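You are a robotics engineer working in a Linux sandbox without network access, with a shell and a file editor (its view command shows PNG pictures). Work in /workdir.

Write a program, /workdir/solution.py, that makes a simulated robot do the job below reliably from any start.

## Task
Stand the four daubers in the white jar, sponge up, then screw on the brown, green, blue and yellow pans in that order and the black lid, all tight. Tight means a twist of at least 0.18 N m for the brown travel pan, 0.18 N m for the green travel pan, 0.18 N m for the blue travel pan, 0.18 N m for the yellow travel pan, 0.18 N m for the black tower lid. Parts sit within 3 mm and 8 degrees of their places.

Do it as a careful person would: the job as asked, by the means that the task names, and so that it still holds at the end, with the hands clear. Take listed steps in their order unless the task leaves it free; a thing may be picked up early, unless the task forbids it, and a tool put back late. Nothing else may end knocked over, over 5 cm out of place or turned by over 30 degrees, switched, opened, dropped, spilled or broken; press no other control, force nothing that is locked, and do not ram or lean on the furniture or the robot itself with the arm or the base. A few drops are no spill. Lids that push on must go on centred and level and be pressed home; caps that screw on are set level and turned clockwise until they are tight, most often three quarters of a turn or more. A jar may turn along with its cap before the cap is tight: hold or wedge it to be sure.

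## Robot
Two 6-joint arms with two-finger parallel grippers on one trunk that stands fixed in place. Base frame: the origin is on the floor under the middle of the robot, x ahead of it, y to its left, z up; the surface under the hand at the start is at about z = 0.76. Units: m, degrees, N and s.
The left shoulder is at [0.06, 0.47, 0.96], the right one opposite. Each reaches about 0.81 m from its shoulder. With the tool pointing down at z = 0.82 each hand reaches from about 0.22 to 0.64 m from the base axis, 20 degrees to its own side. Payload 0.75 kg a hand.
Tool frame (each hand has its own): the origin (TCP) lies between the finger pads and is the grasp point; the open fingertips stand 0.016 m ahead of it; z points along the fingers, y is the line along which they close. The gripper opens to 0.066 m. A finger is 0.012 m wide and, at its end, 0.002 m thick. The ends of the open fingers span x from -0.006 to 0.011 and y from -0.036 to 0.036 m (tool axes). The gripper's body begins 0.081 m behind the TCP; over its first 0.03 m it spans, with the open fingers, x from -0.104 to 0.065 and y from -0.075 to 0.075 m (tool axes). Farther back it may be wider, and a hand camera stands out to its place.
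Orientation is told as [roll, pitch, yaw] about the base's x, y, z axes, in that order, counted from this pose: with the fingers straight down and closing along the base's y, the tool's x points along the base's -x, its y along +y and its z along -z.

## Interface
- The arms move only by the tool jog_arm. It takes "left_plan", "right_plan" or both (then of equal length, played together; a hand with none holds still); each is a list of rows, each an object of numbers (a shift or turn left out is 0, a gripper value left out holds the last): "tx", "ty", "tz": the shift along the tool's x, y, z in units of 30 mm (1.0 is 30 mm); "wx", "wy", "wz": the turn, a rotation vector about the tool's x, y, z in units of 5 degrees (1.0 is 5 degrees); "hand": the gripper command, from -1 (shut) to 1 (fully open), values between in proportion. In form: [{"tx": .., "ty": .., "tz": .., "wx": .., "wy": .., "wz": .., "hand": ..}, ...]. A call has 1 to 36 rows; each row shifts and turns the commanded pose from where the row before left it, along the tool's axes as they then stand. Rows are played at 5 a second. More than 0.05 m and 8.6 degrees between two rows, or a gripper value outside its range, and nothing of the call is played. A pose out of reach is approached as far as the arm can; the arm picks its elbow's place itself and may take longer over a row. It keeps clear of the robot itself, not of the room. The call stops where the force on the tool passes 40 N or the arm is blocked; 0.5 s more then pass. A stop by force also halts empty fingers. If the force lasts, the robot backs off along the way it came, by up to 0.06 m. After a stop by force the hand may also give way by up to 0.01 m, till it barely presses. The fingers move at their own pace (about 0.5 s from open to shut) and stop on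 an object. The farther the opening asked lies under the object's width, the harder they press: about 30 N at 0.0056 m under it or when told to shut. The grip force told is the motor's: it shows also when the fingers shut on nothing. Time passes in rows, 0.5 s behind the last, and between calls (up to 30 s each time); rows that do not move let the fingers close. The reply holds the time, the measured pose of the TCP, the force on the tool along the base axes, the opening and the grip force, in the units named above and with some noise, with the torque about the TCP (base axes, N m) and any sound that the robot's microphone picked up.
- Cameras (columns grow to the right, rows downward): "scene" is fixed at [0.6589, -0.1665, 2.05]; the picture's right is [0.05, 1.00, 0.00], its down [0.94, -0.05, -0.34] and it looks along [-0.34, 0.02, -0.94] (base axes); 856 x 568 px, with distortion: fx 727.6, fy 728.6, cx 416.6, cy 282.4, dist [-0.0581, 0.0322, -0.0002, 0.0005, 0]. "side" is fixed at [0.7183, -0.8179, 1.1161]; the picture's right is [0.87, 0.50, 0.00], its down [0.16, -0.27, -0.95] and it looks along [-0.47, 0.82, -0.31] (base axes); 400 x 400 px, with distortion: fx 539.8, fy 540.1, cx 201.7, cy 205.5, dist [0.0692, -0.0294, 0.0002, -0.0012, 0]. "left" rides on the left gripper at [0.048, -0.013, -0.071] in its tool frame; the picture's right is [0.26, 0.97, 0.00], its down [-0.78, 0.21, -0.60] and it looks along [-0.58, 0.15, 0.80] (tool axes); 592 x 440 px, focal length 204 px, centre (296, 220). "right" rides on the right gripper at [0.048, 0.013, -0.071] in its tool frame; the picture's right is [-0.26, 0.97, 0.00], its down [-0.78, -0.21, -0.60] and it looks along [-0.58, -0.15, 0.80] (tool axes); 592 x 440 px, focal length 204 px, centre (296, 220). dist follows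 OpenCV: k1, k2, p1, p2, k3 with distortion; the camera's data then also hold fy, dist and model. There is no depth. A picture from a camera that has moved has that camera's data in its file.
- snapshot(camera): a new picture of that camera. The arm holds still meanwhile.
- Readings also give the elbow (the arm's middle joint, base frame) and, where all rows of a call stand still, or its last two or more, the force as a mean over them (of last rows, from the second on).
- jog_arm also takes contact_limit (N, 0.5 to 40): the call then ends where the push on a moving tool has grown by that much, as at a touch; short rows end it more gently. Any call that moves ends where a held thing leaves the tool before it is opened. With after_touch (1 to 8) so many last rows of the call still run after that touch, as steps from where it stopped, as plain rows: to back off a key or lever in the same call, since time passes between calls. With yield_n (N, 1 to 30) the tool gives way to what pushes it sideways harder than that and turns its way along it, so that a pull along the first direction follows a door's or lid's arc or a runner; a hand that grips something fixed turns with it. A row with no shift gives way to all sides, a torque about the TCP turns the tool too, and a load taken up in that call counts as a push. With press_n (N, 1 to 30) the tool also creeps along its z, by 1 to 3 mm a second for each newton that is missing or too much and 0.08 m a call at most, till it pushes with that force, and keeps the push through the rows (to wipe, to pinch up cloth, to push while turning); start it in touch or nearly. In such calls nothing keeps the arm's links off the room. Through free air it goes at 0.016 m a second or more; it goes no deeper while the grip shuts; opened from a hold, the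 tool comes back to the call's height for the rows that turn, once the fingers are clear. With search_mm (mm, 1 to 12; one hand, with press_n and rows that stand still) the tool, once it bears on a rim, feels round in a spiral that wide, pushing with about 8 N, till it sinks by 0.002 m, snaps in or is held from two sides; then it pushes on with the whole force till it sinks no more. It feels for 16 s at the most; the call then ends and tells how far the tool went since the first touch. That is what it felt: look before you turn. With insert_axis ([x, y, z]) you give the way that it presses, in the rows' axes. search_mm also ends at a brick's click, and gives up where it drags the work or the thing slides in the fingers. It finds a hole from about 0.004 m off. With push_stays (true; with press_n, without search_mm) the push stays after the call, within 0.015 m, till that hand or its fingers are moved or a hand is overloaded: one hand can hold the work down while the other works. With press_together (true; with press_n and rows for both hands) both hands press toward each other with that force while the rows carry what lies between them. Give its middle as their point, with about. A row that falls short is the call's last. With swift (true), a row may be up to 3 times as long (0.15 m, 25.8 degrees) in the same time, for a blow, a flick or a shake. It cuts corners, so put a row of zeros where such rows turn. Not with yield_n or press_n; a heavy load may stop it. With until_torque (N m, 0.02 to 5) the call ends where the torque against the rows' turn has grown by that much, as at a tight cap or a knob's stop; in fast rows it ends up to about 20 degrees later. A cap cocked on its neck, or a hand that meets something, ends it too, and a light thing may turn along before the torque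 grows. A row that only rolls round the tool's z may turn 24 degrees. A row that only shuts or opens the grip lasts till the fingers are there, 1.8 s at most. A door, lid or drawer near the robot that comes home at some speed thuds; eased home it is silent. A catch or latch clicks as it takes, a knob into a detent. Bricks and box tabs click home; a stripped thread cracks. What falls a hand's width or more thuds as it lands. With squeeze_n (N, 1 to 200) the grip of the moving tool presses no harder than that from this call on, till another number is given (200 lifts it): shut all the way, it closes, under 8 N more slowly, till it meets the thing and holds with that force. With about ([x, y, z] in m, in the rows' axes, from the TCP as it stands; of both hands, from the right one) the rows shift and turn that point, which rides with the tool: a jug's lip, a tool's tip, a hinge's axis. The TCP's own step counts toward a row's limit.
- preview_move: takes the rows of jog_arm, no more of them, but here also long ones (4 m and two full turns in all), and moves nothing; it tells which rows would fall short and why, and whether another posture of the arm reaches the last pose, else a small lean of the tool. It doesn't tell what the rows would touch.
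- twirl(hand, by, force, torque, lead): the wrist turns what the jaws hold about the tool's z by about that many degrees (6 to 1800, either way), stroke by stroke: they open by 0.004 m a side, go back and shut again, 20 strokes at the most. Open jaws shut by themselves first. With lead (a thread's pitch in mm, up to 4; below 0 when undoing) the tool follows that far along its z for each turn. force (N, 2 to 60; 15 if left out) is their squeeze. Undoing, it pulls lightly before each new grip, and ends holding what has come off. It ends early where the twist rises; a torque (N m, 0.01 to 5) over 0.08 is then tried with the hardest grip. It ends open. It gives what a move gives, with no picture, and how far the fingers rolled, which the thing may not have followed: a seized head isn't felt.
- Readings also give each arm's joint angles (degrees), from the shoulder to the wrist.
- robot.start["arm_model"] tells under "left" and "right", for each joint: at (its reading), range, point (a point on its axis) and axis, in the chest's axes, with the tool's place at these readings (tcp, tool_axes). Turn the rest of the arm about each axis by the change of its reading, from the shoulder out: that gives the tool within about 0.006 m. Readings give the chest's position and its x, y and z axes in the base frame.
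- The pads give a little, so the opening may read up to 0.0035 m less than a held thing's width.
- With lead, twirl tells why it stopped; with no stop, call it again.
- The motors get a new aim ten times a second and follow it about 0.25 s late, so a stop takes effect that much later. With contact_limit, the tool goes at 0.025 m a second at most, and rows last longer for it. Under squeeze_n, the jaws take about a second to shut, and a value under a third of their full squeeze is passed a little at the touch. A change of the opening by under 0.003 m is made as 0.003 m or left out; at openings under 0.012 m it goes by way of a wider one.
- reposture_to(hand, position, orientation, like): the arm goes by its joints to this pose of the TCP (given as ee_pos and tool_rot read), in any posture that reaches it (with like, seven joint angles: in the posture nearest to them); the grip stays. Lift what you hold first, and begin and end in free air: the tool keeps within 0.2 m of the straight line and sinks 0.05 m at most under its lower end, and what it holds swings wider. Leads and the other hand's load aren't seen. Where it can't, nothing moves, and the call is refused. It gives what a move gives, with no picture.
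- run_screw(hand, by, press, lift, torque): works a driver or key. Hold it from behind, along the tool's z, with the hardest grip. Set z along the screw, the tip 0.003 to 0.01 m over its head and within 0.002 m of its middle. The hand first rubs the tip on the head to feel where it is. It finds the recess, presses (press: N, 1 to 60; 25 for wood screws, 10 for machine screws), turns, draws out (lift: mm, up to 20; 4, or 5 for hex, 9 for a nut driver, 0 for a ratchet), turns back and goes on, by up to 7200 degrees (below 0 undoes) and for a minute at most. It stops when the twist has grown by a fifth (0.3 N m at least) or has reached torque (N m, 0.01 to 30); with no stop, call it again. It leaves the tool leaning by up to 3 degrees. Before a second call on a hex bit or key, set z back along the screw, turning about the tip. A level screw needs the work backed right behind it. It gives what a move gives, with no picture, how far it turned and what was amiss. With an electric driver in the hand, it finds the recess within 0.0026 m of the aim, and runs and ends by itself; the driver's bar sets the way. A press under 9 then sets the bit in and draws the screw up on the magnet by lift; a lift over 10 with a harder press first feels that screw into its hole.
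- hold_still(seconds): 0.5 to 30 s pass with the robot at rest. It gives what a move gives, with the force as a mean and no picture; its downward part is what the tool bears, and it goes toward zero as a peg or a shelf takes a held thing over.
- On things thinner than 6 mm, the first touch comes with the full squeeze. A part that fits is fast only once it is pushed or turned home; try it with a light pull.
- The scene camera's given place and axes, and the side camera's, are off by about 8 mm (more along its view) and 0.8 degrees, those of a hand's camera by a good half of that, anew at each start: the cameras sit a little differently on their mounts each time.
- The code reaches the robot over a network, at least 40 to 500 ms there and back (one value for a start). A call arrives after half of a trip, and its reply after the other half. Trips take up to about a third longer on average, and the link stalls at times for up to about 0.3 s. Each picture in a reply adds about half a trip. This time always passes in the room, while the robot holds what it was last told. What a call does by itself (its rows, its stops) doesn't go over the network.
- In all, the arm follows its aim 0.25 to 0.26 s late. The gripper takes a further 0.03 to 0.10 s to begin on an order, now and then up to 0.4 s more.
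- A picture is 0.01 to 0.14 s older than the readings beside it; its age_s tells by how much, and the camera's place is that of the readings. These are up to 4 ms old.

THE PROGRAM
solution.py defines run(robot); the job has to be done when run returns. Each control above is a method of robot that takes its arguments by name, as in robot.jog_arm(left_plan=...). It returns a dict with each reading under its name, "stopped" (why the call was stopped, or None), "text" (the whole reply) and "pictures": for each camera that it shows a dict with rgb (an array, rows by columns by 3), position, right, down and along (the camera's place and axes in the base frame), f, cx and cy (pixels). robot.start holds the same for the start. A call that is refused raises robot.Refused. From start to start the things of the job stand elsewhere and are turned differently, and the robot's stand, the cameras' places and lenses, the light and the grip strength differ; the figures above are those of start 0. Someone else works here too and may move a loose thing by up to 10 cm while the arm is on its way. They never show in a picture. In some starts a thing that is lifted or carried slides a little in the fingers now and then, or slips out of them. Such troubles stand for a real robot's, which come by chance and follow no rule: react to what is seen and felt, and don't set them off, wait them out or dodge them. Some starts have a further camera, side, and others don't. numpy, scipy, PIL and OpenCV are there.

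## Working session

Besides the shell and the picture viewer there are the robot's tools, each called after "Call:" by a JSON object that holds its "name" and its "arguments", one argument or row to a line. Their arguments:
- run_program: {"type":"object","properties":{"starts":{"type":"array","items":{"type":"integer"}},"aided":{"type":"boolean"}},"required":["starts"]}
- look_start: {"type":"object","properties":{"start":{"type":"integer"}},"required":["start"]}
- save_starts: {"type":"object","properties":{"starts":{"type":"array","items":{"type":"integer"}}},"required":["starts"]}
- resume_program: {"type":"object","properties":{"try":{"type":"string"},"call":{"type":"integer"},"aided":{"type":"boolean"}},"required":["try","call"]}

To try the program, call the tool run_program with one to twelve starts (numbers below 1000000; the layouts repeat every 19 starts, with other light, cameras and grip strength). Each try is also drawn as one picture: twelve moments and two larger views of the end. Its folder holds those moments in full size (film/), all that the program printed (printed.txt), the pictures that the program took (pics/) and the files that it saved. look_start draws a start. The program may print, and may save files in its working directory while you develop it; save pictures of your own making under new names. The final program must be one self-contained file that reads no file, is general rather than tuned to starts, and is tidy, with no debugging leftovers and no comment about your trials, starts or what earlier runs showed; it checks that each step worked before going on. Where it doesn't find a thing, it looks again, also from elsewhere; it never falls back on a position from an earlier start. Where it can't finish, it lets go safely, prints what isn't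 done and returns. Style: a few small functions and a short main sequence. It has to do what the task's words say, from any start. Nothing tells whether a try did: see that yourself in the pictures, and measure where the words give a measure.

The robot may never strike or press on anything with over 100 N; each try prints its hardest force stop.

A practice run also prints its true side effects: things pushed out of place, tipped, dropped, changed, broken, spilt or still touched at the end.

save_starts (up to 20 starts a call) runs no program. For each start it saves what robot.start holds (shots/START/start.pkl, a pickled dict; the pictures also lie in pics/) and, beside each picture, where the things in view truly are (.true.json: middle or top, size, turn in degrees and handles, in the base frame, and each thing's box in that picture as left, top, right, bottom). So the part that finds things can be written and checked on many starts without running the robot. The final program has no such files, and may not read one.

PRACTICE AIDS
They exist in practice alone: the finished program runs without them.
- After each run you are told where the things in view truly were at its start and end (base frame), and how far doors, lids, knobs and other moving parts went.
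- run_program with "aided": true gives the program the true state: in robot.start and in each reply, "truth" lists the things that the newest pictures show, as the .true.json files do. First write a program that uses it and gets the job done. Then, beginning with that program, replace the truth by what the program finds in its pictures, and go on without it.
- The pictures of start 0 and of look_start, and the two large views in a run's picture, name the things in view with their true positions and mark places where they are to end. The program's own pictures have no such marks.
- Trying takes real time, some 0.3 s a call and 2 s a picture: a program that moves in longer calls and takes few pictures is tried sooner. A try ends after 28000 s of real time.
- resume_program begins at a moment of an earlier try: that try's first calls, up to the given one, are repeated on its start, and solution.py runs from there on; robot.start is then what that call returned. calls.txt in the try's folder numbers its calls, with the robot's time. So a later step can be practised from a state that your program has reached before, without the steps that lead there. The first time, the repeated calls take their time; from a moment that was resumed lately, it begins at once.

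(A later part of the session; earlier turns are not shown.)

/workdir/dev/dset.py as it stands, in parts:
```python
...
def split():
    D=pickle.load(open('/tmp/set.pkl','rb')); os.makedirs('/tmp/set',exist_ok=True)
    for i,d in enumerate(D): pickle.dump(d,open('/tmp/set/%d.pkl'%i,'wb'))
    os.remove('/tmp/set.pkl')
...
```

Call:
{"name": "run_program", "arguments": {
  "starts": [300,301,302,303,304,305,306,307,308,309]
}}

```text
start 300: the program ran to its end; ended at 2209 s after 1291 calls; force stops 0; side effects: none; picture: runs/060_start300/film.png
truly, at the start (base frame, m): white dauber jar middle [0.432, -0.101, 0.783], turned -22.0 degrees; dauber middle [0.326, -0.273, 0.78], turned 62.0 degrees; dauber middle [0.248, 0.046, 0.78], turned 150.0 degrees; dauber middle [0.301, 0.008, 0.78], turned 15.0 degrees; dauber middle [0.373, -0.098, 0.78], turned 176.0 degrees; brown travel pan middle [0.415, -0.253, 0.775], turned -166.0 degrees; green travel pan middle [0.37, -0.001, 0.775], turned -138.0 degrees; blue travel pan middle [0.267, -0.264, 0.775], turned -93.0 degrees; yellow travel pan middle [0.457, 0.121, 0.775], turned 59.0 degrees; black tower lid middle [0.414, -0.35, 0.773], turned -69.0 degrees; grey project board middle [0.357, -0.089, 0.763], turned -88.0 degrees; fine red paintbrush middle [0.574, -0.091, 0.768], turned -33.0 degrees; empty cellophane sleeve middle [0.642, 0.249, 0.76], its own corners [[0.569, 0.274, 0.76], [0.589, 0.192, 0.761], [0.715, 0.223, 0.762], [0.695, 0.306, 0.762]], 100% lying open; red rubber stamp strip middle [0.677, -0.344, 0.762], turned -99.0 degrees; cloud stencil pack middle [0.672, -0.324, 0.764], turned -81.0 degrees; landscape card middle [0.698, -0.138, 0.767], turned -136.0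 degrees
truly, at the end (base frame, m): white dauber jar middle [0.313, -0.147, 0.783], turned -80.0 degrees; dauber middle [0.32, -0.134, 0.784], turned 25.0 degrees; dauber middle [0.301, -0.139, 0.784], turned 106.0 degrees; dauber middle [0.305, -0.159, 0.784], turned -65.0 degrees; dauber middle [0.324, -0.157, 0.784], turned 123.0 degrees; brown travel pan middle [0.313, -0.147, 0.805], turned 39.0 degrees; green travel pan middle [0.313, -0.147, 0.819], turned -57.0 degrees; blue travel pan middle [0.313, -0.147, 0.833], turned 145.0 degrees; yellow travel pan middle [0.313, -0.147, 0.847], turned -49.0 degrees; black tower lid middle [0.414, -0.35, 0.773], turned -69.0 degrees; blue card offcut middle [0.565, 0.42, 0.76], turned 14.0 degrees
Tight: brown, turned with 0.59 N m against 0.47 N m in the holding hand.
Tight: green, turned with 0.57 N m against 0.37 N m in the holding hand.
Tight: blue, turned with 0.51 N m against 0.37 N m in the holding hand.
Tight: yellow, turned with 0.54 N m against 0.41 N m in the holding hand.
Trouble: the lid could not be taken
Trouble: the lid could not be taken
Trouble: the lid could not be taken
Trouble: the lid could not be taken
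Trouble: the lid could not be taken
Trouble: the lid could not be taken
Trouble: the lid could not be taken
Trouble: the lid could not be taken
Trouble: the lid could not be taken
Trouble: the lid could not be taken
Trouble: the lid could not be taken
Trouble: the lid could not be taken
Trouble: the lid could not be taken
Trouble: the lid could not be taken
Trouble: the lid could not be taken
Trouble: the lid could not be taken
Not done: 0 daubers are not in the jar; not on and tight: lid.

start 301: the program ran to its end; ended at 1382 s after 732 calls; force stops 0; side effects: none; picture: runs/060_start301/film.png
truly, at the start (base frame, m): white dauber jar middle [0.406, 0.104, 0.783], turned 80.0 degrees; dauber middle [0.376, -0.108, 0.78], turned 97.0 degrees; dauber middle [0.399, -0.194, 0.78], turned 124.0 degrees; dauber middle [0.469, -0.091, 0.78], turned 166.0 degrees; dauber middle [0.323, 0.166, 0.78], turned -112.0 degrees; brown travel pan middle [0.488, -0.205, 0.775], turned 19.0 degrees; green travel pan middle [0.333, 0.09, 0.775], turned 2.0 degrees; blue travel pan middle [0.305, -0.236, 0.775], turned -107.0 degrees; yellow travel pan middle [0.497, 0.164, 0.775], turned -121.0 degrees; black tower lid middle [0.343, -0.05, 0.773], turned -104.0 degrees; grey project board middle [0.388, -0.036, 0.763], turned -88.0 degrees; fine red paintbrush middle [0.624, 0.009, 0.768], turned -33.0 degrees
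truly, at the end (base frame, m): white dauber jar middle [0.315, -0.111, 0.783], turned -53.0 degrees; dauber middle [0.33, -0.115, 0.784], turned 25.0 degrees; dauber middle [0.314, -0.124, 0.784], turned 34.0 degrees; dauber middle [0.318, -0.098, 0.784], turned 82.0 degrees; dauber middle [0.302, -0.11, 0.784], turned -65.0 degrees; brown travel pan middle [0.315, -0.111, 0.805], turned 171.0 degrees; green travel pan middle [0.315, -0.111, 0.819], turned 177.0 degrees; blue travel pan middle [0.315, -0.111, 0.833], turned 109.0 degrees; yellow travel pan middle [0.315, -0.111, 0.847], turned 49.0 degrees; black tower lid middle [0.315, -0.111, 0.858], turned -85.0 degrees
Tight: brown, turned with 0.89 N m against 0.73 N m in the holding hand.
Tight: green, turned with 0.54 N m against 0.39 N m in the holding hand.
Tight: blue, turned with 0.51 N m against 0.40 N m in the holding hand.
Tight: yellow, turned with 0.54 N m against 0.37 N m in the holding hand.
Tight: lid, turned with 0.56 N m against 0.41 N m in the holding hand.
The daubers are in the jar, and the pans and the lid are on and tight.

start 302: the program ran to its end; ended at 1286 s after 710 calls; force stops 0; side effects: none; picture: runs/060_start302/film.png
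truly, at the start (base frame, m): white dauber jar middle [0.415, -0.037, 0.783], turned 85.0 degrees; dauber middle [0.249, -0.109, 0.78], turned -96.0 degrees; dauber middle [0.267, -0.065, 0.78], turned 131.0 degrees; dauber middle [0.258, 0.194, 0.78], turned -60.0 degrees; dauber middle [0.261, -0.025, 0.78], turned -120.0 degrees; brown travel pan middle [0.438, -0.14, 0.775], turned 70.0 degrees; green travel pan middle [0.315, 0.181, 0.775], turned -22.0 degrees; blue travel pan middle [0.239, -0.19, 0.775], turned -69.0 degrees; yellow travel pan middle [0.432, 0.141, 0.775], turned -150.0 degrees; black tower lid middle [0.284, -0.285, 0.771], turned -81.0 degrees; grey project board middle [0.341, -0.019, 0.763], turned -94.0 degrees; fine red paintbrush middle [0.574, -0.041, 0.768], turned -33.0 degrees; landscape card middle [0.698, -0.088, 0.767], turned -136.0 degrees; glass craft mat middle [0.69, -0.033, 0.762], turned -90.0 degrees; red rubber stamp strip middle [0.677, -0.294, 0.762], turned -99.0 degrees; cloud stencil pack middle [0.672, -0.274, 0.764], turned -81.0 degrees
truly, at the end (base frame, m): white dauber jar middle [0.323, -0.034, 0.783], turned -8.0 degrees; dauber middle [0.313, -0.041, 0.784], turned -143.0 degrees; dauber middle [0.334, -0.025, 0.784], turned 45.0 degrees; dauber middle [0.314, -0.024, 0.784], turned -84.0 degrees; dauber middle [0.331, -0.045, 0.784], turned 123.0 degrees; brown travel pan middle [0.323, -0.034, 0.805], turned -153.0 degrees; green travel pan middle [0.323, -0.034, 0.819], turned 125.0 degrees; blue travel pan middle [0.323, -0.034, 0.833], turned 174.0 degrees; yellow travel pan middle [0.323, -0.034, 0.847], turned 168.0 degrees; black tower lid middle [0.323, -0.034, 0.858], turned 119.0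 degrees; blue card offcut middle [0.565, 0.47, 0.76], turned 14.0 degrees; navy card middle [0.59, -0.47, 0.76], turned -4.0 degrees
Tight: brown, turned with 0.79 N m against 0.80 N m in the holding hand.
Tight: green, turned with 0.78 N m against 0.59 N m in the holding hand.
Tight: blue, turned with 0.69 N m against 0.49 N m in the holding hand.
Tight: yellow, turned with 0.79 N m against 0.64 N m in the holding hand.
Tight: lid, turned with 0.64 N m against 0.58 N m in the holding hand.
The daubers are in the jar, and the pans and the lid are on and tight.

start 303: the program ran to its end; ended at 1405 s after 733 calls; force stops 0; side effects: none; picture: runs/060_start303/film.png
truly, at the start (base frame, m): white dauber jar middle [0.376, 0.208, 0.783], turned 159.0 degrees; dauber middle [0.259, 0.142, 0.78], turned -104.0 degrees; dauber middle [0.244, -0.073, 0.78], turned -143.0 degrees; dauber middle [0.391, 0.144, 0.78], turned 2.0 degrees; dauber middle [0.257, -0.016, 0.78], turned -64.0 degrees; brown travel pan middle [0.461, -0.221, 0.773], turned -37.0 degrees; green travel pan middle [0.309, 0.129, 0.775], turned 3.0 degrees; blue travel pan middle [0.3, -0.143, 0.775], turned 91.0 degrees; yellow travel pan middle [0.449, 0.127, 0.774], turned -13.0 degrees; black tower lid middle [0.359, -0.053, 0.773], turned 135.0 degrees; grey project board middle [0.332, -0.027, 0.763], turned -89.0 degrees; fine red paintbrush middle [0.574, 0.059, 0.768], turned -33.0 degrees; empty cellophane sleeve middle [0.642, 0.399, 0.76], its own corners [[0.569, 0.424, 0.76], [0.589, 0.342, 0.761], [0.715, 0.373, 0.762], [0.695, 0.456, 0.762]], 100% lying open; blue card offcut middle [0.565, 0.57, 0.76], turned 14.0 degrees; ochre pastel lid middle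 [0.751, 0.327, 0.772], turned -4.0 degrees; ochre pastel pan middle [0.751, 0.327, 0.767], turned -4.0 degrees
truly, at the end (base frame, m): white dauber jar middle [0.402, -0.118, 0.783], turned 149.0 degrees; dauber middle [0.389, -0.121, 0.784], turned -171.0 degrees; dauber middle [0.418, -0.117, 0.784], turned -96.0 degrees; dauber middle [0.406, -0.131, 0.784], turned -25.0 degrees; dauber middle [0.4, -0.106, 0.784], turned -102.0 degrees; brown travel pan middle [0.402, -0.118, 0.805], turned 73.0 degrees; green travel pan middle [0.402, -0.118, 0.819], turned -154.0 degrees; blue travel pan middle [0.402, -0.118, 0.833], turned -34.0 degrees; yellow travel pan middle [0.402, -0.118, 0.847], turned 177.0 degrees; black tower lid middle [0.402, -0.118, 0.858], turned 88.0 degrees; navy card middle [0.59, -0.37, 0.76], turned -4.0 degrees; blue card offcut middle [0.565, 0.57, 0.76], turned 14.0 degrees
Tight: brown, turned with 0.91 N m against 0.73 N m in the holding hand.
Tight: green, turned with 0.53 N m against 0.36 N m in the holding hand.
Tight: blue, turned with 0.65 N m against 0.47 N m in the holding hand.
Tight: yellow, turned with 0.78 N m against 0.60 N m in the holding hand.
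Tight: lid, turned with 0.80 N m against 0.60 N m in the holding hand.
The daubers are in the jar, and the pans and the lid are on and tight.

start 304: the program ran to its end; ended at 1373 s after 722 calls; force stops 0; side effects: none; picture: runs/060_start304/film.png
truly, at the start (base frame, m): white dauber jar middle [0.312, -0.082, 0.783], turned -116.0 degrees; dauber middle [0.27, -0.209, 0.78], turned -97.0 degrees; dauber middle [0.473, 0.045, 0.774], turned -143.0 degrees; dauber middle [0.367, -0.216, 0.78], turned -169.0 degrees; dauber middle [0.307, 0.074, 0.78], turned -167.0 degrees; brown travel pan middle [0.419, -0.317, 0.775], turned -124.0 degrees; green travel pan middle [0.435, -0.154, 0.775], turned -65.0 degrees; blue travel pan middle [0.267, -0.309, 0.775], turned -112.0 degrees; yellow travel pan middle [0.273, 0.015, 0.775], turned 79.0 degrees; black tower lid middle [0.337, -0.422, 0.773], turned -137.0 degrees; grey project board middle [0.353, -0.159, 0.763], turned -89.0 degrees; fine red paintbrush middle [0.574, -0.141, 0.768], turned -33.0 degrees; empty cellophane sleeve middle [0.642, 0.199, 0.76], its own corners [[0.569, 0.224, 0.76], [0.589, 0.142, 0.761], [0.715, 0.173, 0.762], [0.695, 0.256, 0.762]], 100% lying open; blue card offcut middle [0.565, 0.37, 0.76], turned 14.0 degrees
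truly, at the end (base frame, m): white dauber jar middle [0.313, -0.079, 0.783], turned -163.0 degrees; dauber middle [0.324, -0.086, 0.784], turned -115.0 degrees; dauber middle [0.3, -0.071, 0.784], turned 157.0 degrees; dauber middle [0.318, -0.066, 0.784], turned 148.0 degrees; dauber middle [0.307, -0.092, 0.784], turned 75.0 degrees; brown travel pan middle [0.313, -0.079, 0.805], turned 78.0 degrees; green travel pan middle [0.313, -0.079, 0.819], turned 155.0 degrees; blue travel pan middle [0.313, -0.079, 0.833], turned 120.0 degrees; yellow travel pan middle [0.313, -0.079, 0.847], turned 78.0 degrees; black tower lid middle [0.313, -0.079, 0.858], turned 54.0 degrees; grey project board middle [0.353, -0.159, 0.763], turned -89.0 degrees; blue card offcut middle [0.565, 0.37, 0.76], turned 14.0 degrees
Tight: brown, turned with 0.56 N m against 0.47 N m in the holding hand.
Trouble: the green has slipped in the fingers
Tight: green, turned with 0.55 N m against 0.41 N m in the holding hand.
Tight: blue, turned with 0.81 N m against 0.68 N m in the holding hand.
Trouble: the yellow has slipped in the fingers
Tight: yellow, turned with 0.75 N m against 0.66 N m in the holding hand.
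Tight: lid, turned with 0.61 N m against 0.52 N m in the holding hand.
The daubers are in the jar, and the pans and the lid are on and tight.

start 305: the program ran to its end; ended at 1204 s after 673 calls; force stops 0; side effects: none; picture: runs/060_start305/film.png
truly, at the start (base frame, m): white dauber jar middle [0.393, -0.112, 0.783], turned 97.0 degrees; dauber middle [0.454, -0.057, 0.78], turned 176.0 degrees; dauber middle [0.425, -0.22, 0.78], turned 116.0 degrees; dauber middle [0.329, 0.005, 0.78], turned -98.0 degrees; dauber middle [0.524, -0.056, 0.774], turned -7.0 degrees; brown travel pan middle [0.302, -0.242, 0.775], turned -2.0 degrees; green travel pan middle [0.355, 0.13, 0.775], turned -60.0 degrees; blue travel pan middle [0.485, -0.146, 0.775], turned 173.0 degrees; yellow travel pan middle [0.469, 0.013, 0.775], turned 14.0 degrees; black tower lid middle [0.421, -0.302, 0.773], turned 116.0 degrees; grey project board middle [0.386, -0.09, 0.763], turned -91.0 degrees; fine red paintbrush middle [0.624, -0.041, 0.768], turned -33.0 degrees; red rubber stamp strip middle [0.727, -0.294, 0.762], turned -99.0 degrees
truly, at the end (base frame, m): white dauber jar middle [0.393, -0.114, 0.783], turned 87.0 degrees; dauber middle [0.384, -0.103, 0.784], turned -145.0 degrees; dauber middle [0.402, -0.106, 0.784], turned 103.0 degrees; dauber middle [0.401, -0.125, 0.784], turned -107.0 degrees; dauber middle [0.383, -0.122, 0.784], turned -57.0 degrees; brown travel pan middle [0.393, -0.114, 0.805], turned -119.0 degrees; green travel pan middle [0.393, -0.114, 0.819], turned -136.0 degrees; blue travel pan middle [0.393, -0.114, 0.833], turned 24.0 degrees; yellow travel pan middle [0.393, -0.114, 0.847], turned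 -117.0 degrees; black tower lid middle [0.393, -0.114, 0.858], turned 16.0 degrees
Tight: brown, turned with 0.52 N m against 0.40 N m in the holding hand.
Tight: green, turned with 0.63 N m against 0.52 N m in the holding hand.
Tight: blue, turned with 0.59 N m against 0.52 N m in the holding hand.
Tight: yellow, turned with 0.64 N m against 0.45 N m in the holding hand.
Tight: lid, turned with 0.59 N m against 0.47 N m in the holding hand.
The daubers are in the jar, and the pans and the lid are on and tight.

start 306: the program ran to its end; ended at 1507 s after 714 calls; force stops 0; side effects: none; picture: runs/060_start306/film.png
truly, at the start (base frame, m): white dauber jar middle [0.299, 0.03, 0.783], turned 17.0 degrees; dauber middle [0.363, -0.167, 0.78], turned 167.0 degrees; dauber middle [0.376, 0.149, 0.78], turned 80.0 degrees; dauber middle [0.478, -0.072, 0.774], turned 89.0 degrees; dauber middle [0.368, -0.041, 0.78], turned -136.0 degrees; brown travel pan middle [0.441, -0.132, 0.775], turned 122.0 degrees; green travel pan middle [0.311, 0.182, 0.775], turned -24.0 degrees; blue travel pan middle [0.286, -0.152, 0.775], turned 123.0 degrees; yellow travel pan middle [0.475, 0.179, 0.773], turned 81.0 degrees; black tower lid middle [0.269, -0.235, 0.773], turned -85.0 degrees; grey project board middle [0.348, 0.007, 0.763], turned -90.0 degrees; empty cellophane sleeve middle [0.642, 0.299, 0.76], its own corners [[0.569, 0.324, 0.76], [0.589, 0.242, 0.761], [0.715, 0.273, 0.762], [0.695, 0.356, 0.762]], 100% lying open; blue card offcut middle [0.565, 0.47, 0.76], turned 14.0 degrees; fine red paintbrush middle [0.574, -0.041, 0.768], turned -33.0 degrees; ochre pastel lid middle [0.751, 0.227, 0.772], turned -4.0 degrees
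truly, at the end (base frame, m): white dauber jar middle [0.301, -0.047, 0.783], turned -92.0 degrees; dauber middle [0.311, -0.036, 0.784], turned 102.0 degrees; dauber middle [0.29, -0.038, 0.784], turned -61.0 degrees; dauber middle [0.292, -0.059, 0.784], turned -15.0 degrees; dauber middle [0.31, -0.058, 0.784], turned 180.0 degrees; brown travel pan middle [0.301, -0.047, 0.805], turned -112.0 degrees; green travel pan middle [0.301, -0.047, 0.819], turned 124.0 degrees; blue travel pan middle [0.301, -0.047, 0.833], turned -37.0 degrees; yellow travel pan middle [0.301, -0.047, 0.847], turned 40.0 degrees; black tower lid middle [0.301, -0.047, 0.858], turned 149.0 degrees; blue card offcut middle [0.565, 0.47, 0.76], turned 14.0 degrees
Tight: brown, turned with 0.69 N m against 0.55 N m in the holding hand.
Tight: green, turned with 0.85 N m against 0.62 N m in the holding hand.
Tight: blue, turned with 0.87 N m against 0.65 N m in the holding hand.
Tight: yellow, turned with 0.75 N m against 0.62 N m in the holding hand.
Tight: lid, turned with 0.59 N m against 0.42 N m in the holding hand.
The daubers are in the jar, and the pans and the lid are on and tight.

start 307: the program ran to its end; ended at 1383 s after 755 calls; force stops 0; side effects: none; picture: runs/060_start307/film.png
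truly, at the start (base frame, m): white dauber jar middle [0.347, -0.073, 0.783], turned -15.0 degrees; dauber middle [0.261, -0.1, 0.767], turned 91.0 degrees; dauber middle [0.424, -0.096, 0.78], turned -28.0 degrees; dauber middle [0.526, -0.156, 0.774], turned -180.0 degrees; dauber middle [0.48, 0.039, 0.78], turned 126.0 degrees; brown travel pan middle [0.514, -0.238, 0.774], turned 92.0 degrees; green travel pan middle [0.32, 0.146, 0.775], turned -118.0 degrees; blue travel pan middle [0.395, -0.18, 0.775], turned 89.0 degrees; yellow travel pan middle [0.498, 0.112, 0.775], turned 0.0 degrees; black tower lid middle [0.438, -0.273, 0.773], turned 71.0 degrees; grey project board middle [0.395, -0.033, 0.763], turned -90.0 degrees; fine red paintbrush middle [0.624, -0.091, 0.768], turned -33.0 degrees
truly, at the end (base frame, m): white dauber jar middle [0.347, -0.074, 0.783], turned -51.0 degrees; dauber middle [0.348, -0.089, 0.784], turned 23.0 degrees; dauber middle [0.361, -0.078, 0.784], turned -93.0 degrees; dauber middle [0.348, -0.061, 0.784], turned 70.0 degrees; dauber middle [0.332, -0.071, 0.784], turned -3.0 degrees; brown travel pan middle [0.347, -0.074, 0.805], turned 172.0 degrees; green travel pan middle [0.347, -0.074, 0.819], turned 86.0 degrees; blue travel pan middle [0.347, -0.074, 0.833], turned -23.0 degrees; yellow travel pan middle [0.347, -0.074, 0.847], turned 141.0 degrees; black tower lid middle [0.347, -0.074, 0.858], turned -53.0 degrees
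Tight: brown, turned with 0.76 N m against 0.64 N m in the holding hand.
Tight: green, turned with 0.98 N m against 0.83 N m in the holding hand.
Tight: blue, turned with 0.65 N m against 0.47 N m in the holding hand.
Trouble: the yellow has slipped in the fingers
Tight: yellow, turned with 0.63 N m against 0.51 N m in the holding hand.
Tight: lid, turned with 0.67 N m against 0.49 N m in the holding hand.
The daubers are in the jar, and the pans and the lid are on and tight.

start 308: the program ran to its end; ended at 1546 s after 739 calls; force stops 0; side effects: none; picture: runs/060_start308/film.png
truly, at the start (base frame, m): white dauber jar middle [0.382, -0.124, 0.783], turned 98.0 degrees; dauber middle [0.445, 0.082, 0.78], turned -33.0 degrees; dauber middle [0.457, -0.093, 0.78], turned -25.0 degrees; dauber middle [0.414, 0.049, 0.78], turned -175.0 degrees; dauber middle [0.373, 0.032, 0.78], turned -20.0 degrees; brown travel pan middle [0.283, -0.35, 0.775], turned 116.0 degrees; green travel pan middle [0.296, 0.0, 0.775], turned -50.0 degrees; blue travel pan middle [0.257, -0.125, 0.775], turned -92.0 degrees; yellow travel pan middle [0.297, 0.09, 0.775], turned -171.0 degrees; black tower lid middle [0.442, -0.399, 0.771], turned 167.0 degrees; grey project board middle [0.352, -0.129, 0.763], turned -85.0 degrees; empty cellophane sleeve middle [0.642, 0.199, 0.76], its own corners [[0.569, 0.224, 0.76], [0.589, 0.142, 0.761], [0.715, 0.173, 0.762], [0.695, 0.256, 0.762]], 100% lying open; fine red paintbrush middle [0.574, -0.141, 0.768], turned -33.0 degrees; blue card offcut middle [0.565, 0.37, 0.76], turned 14.0 degrees
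truly, at the end (base frame, m): white dauber jar middle [0.38, -0.12, 0.783], turned 75.0 degrees; dauber middle [0.369, -0.127, 0.784], turned -33.0 degrees; dauber middle [0.394, -0.113, 0.784], turned -83.0 degrees; dauber middle [0.388, -0.132, 0.784], turned -155.0 degrees; dauber middle [0.374, -0.109, 0.784], turned -81.0 degrees; brown travel pan middle [0.38, -0.12, 0.805], turned -5.0 degrees; green travel pan middle [0.38, -0.12, 0.819], turned 163.0 degrees; blue travel pan middle [0.38, -0.12, 0.833], turned 160.0 degrees; yellow travel pan middle [0.38, -0.12, 0.847], turned -58.0 degrees; black tower lid middle [0.38, -0.12, 0.858], turned 4.0 degrees; grey project board middle [0.352, -0.129, 0.763], turned -85.0 degrees; blue card offcut middle [0.565, 0.37, 0.76], turned 14.0 degrees
Trouble: the dauber is not where it was
Tight: brown, turned with 0.58 N m against 0.47 N m in the holding hand.
Tight: green, turned with 0.60 N m against 0.41 N m in the holding hand.
Tight: blue, turned with 0.79 N m against 0.68 N m in the holding hand.
Tight: yellow, turned with 0.54 N m against 0.43 N m in the holding hand.
Tight: lid, turned with 0.52 N m against 0.35 N m in the holding hand.
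The daubers are in the jar, and the pans and the lid are on and tight.

start 309: the program ran to its end; ended at 1598 s after 965 calls; force stops 0; side effects: none; picture: runs/060_start309/film.png
truly, at the start (base frame, m): white dauber jar middle [0.314, -0.07, 0.783], turned 158.0 degrees; dauber middle [0.338, -0.216, 0.78], turned 93.0 degrees; dauber middle [0.421, 0.176, 0.78], turned 102.0 degrees; dauber middle [0.277, -0.269, 0.78], turned 160.0 degrees; dauber middle [0.51, -0.248, 0.767], turned 90.0 degrees; brown travel pan middle [0.471, -0.316, 0.775], turned -121.0 degrees; green travel pan middle [0.437, -0.043, 0.775], turned -31.0 degrees; blue travel pan middle [0.423, -0.182, 0.775], turned -112.0 degrees; yellow travel pan middle [0.301, 0.112, 0.775], turned -48.0 degrees; black tower lid middle [0.335, -0.311, 0.773], turned 113.0 degrees; grey project board middle [0.386, -0.065, 0.763], turned -92.0 degrees; fine red paintbrush middle [0.624, -0.091, 0.768], turned -33.0 degrees
truly, at the end (base frame, m): white dauber jar middle [0.315, -0.066, 0.783], turned 124.0 degrees; dauber middle [0.33, -0.066, 0.784], turned 9.0 degrees; dauber middle [0.302, -0.064, 0.784], turned -149.0 degrees; dauber middle [0.318, -0.053, 0.784], turned 149.0 degrees; dauber middle [0.311, -0.08, 0.784], turned 73.0 degrees; brown travel pan middle [0.315, -0.066, 0.805], turned 59.0 degrees; green travel pan middle [0.315, -0.066, 0.819], turned -170.0 degrees; blue travel pan middle [0.315, -0.066, 0.833], turned 133.0 degrees; yellow travel pan middle [0.381, 0.041, 0.775], turned -102.0 degrees; black tower lid middle [0.335, -0.311, 0.773], turned 113.0 degrees; blue card offcut middle [0.615, 0.42, 0.76], turned 14.0 degrees
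Trouble: the brown is held askew
Tight: brown, turned with 0.67 N m against 0.54 N m in the holding hand.
Tight: green, turned with 0.57 N m against 0.45 N m in the holding hand.
Tight: blue, turned with 0.58 N m against 0.44 N m in the holding hand.
Trouble: stopped in row 16 (right hand): the held thing left the tool; the commanded pose is now the measured one
Trouble: no loose yellow was found
Trouble: no loose yellow was found
Trouble: no loose yellow was found
Trouble: no loose yellow was found
Trouble: no loose yellow was found
Trouble: no loose yellow was found
Trouble: no loose yellow was found
Trouble: no loose yellow was found
Trouble: no loose yellow was found
Trouble: no loose yellow was found
Trouble: no loose yellow was found
Trouble: no loose yellow was found
Trouble: no loose yellow was found
Trouble: no loose yellow was found
Not done: 0 daubers are not in the jar; not on and tight: yellow, lid.
```

```bash
cd /workdir/dev; ls hook.py 2>/dev/null; python - <<'E'
import glob,os
for r in ('060_start300','060_start309'):
    P=sorted((int(os.path.basename(f).split('_')[0]),os.path.basename(f)[:-4].split('_')[1][0]) for f in glob.glob('/workdir/runs/%s/pics/*.png'%r))
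    print(r,' '.join('%d%s'%p for p in P if 560<p[0]<860))
E
```

```text
060_start300 561r 567r 571r 574l 578r 581l 609r 618r 624s 628r 633r 638r 643r 648r 653r 659r 664r 668s 672r 677r 682r 687r 692r 697r 702r 708r 712s 715r 718r 723r 728r 733r 738r 743r 748r 754r 759r 763s 767r 772r 777r 782r 787r 792r 797r 802r 807s 811r 816r 821r 826r 831r 836r 841r 846r 851s 854r 857r
060_start309 564r 568r 571l 576r 579l 598r 621r 631r 636s 640l 652l 666r 685s 688r 691r 694r 697r 701l 704l 707l 709s 712r 715r 718r 721r 725l 728l 731l 733s 736r 739r 742r 745r 749l 752l 755l 757s 760r 763r 766r 769r 773l 776l 779l 781s 784r 787r 790r 793r 797l 800l 803l 805s 808r 811r 814r 817r 821l 824l 827l 829s 832r 835r 838r 841r 845l 848l 851l 853s 856r 859r
```

```bash
cd /workdir/dev; ls; wc -l p*.py; ls /workdir/runs | tail -15
```

```text
__pycache__
bak43
bak44
bak50
bak_solution_050.py
bench.py
bench2.py
build.py
check_final.py
dbg.py
dset.py
e1.py
e2.py
e3.py
e4.py
e5.py
e6.py
e7.py
e8.py
exp.py
head.txt
logrobot.py
mkset.py
p1_geom.py
p2_arm.py
p2_arm_correct.bak
p2_arm_trim.bak
p3_parts.py
p4_find.py
p5_plan.py
p6_handle.py
p7_job.py
scene_poses.pkl
show.py
solution_044.py
st.sh
sub.py
t1.py
t10.py
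t11.py
t12.py
t13.py
t14.py
t15.py
t16.py
t17.py
t18.py
t19.py
t2.py
t20.py
t21.py
t22.py
t23.py
t24.py
t25.py
t26.py
t27.py
t28.py
t29.py
t3.py
t30.py
t31.py
t32.py
t33.py
t34.py
t35.py
t36.py
t37.py
t38.py
t39.py
t4.py
t40.py
t41.py
t42.py
t43.py
t44.py
t45.py
t46.py
t47.py
t48.py
t49.py
t5.py
t50.py
t51.py
t52.py
t53.py
t54.py
t55.py
t56.py
t57.py
t58.py
t59.py
t6.py
t60.py
t61.py
t62.py
t63.py
t64.py
t65.py
t66.py
t67.py
t68.py
t69.py
t7.py
t70.py
t71.py
t72.py
t73.py
t74.py
t8.py
t9.py
tr.py
util.py
x1.py
x2.py
  305 p1_geom.py
  291 p2_arm.py
  139 p3_parts.py
  151 p4_find.py
  128 p5_plan.py
  350 p6_handle.py
  345 p7_job.py
 1709 total
057_start242
058_start215
059_start215
059_start25
059_start41
060_start300
060_start301
060_start302
060_start303
060_start304
060_start305
060_start306
060_start307
060_start308
060_start309
```

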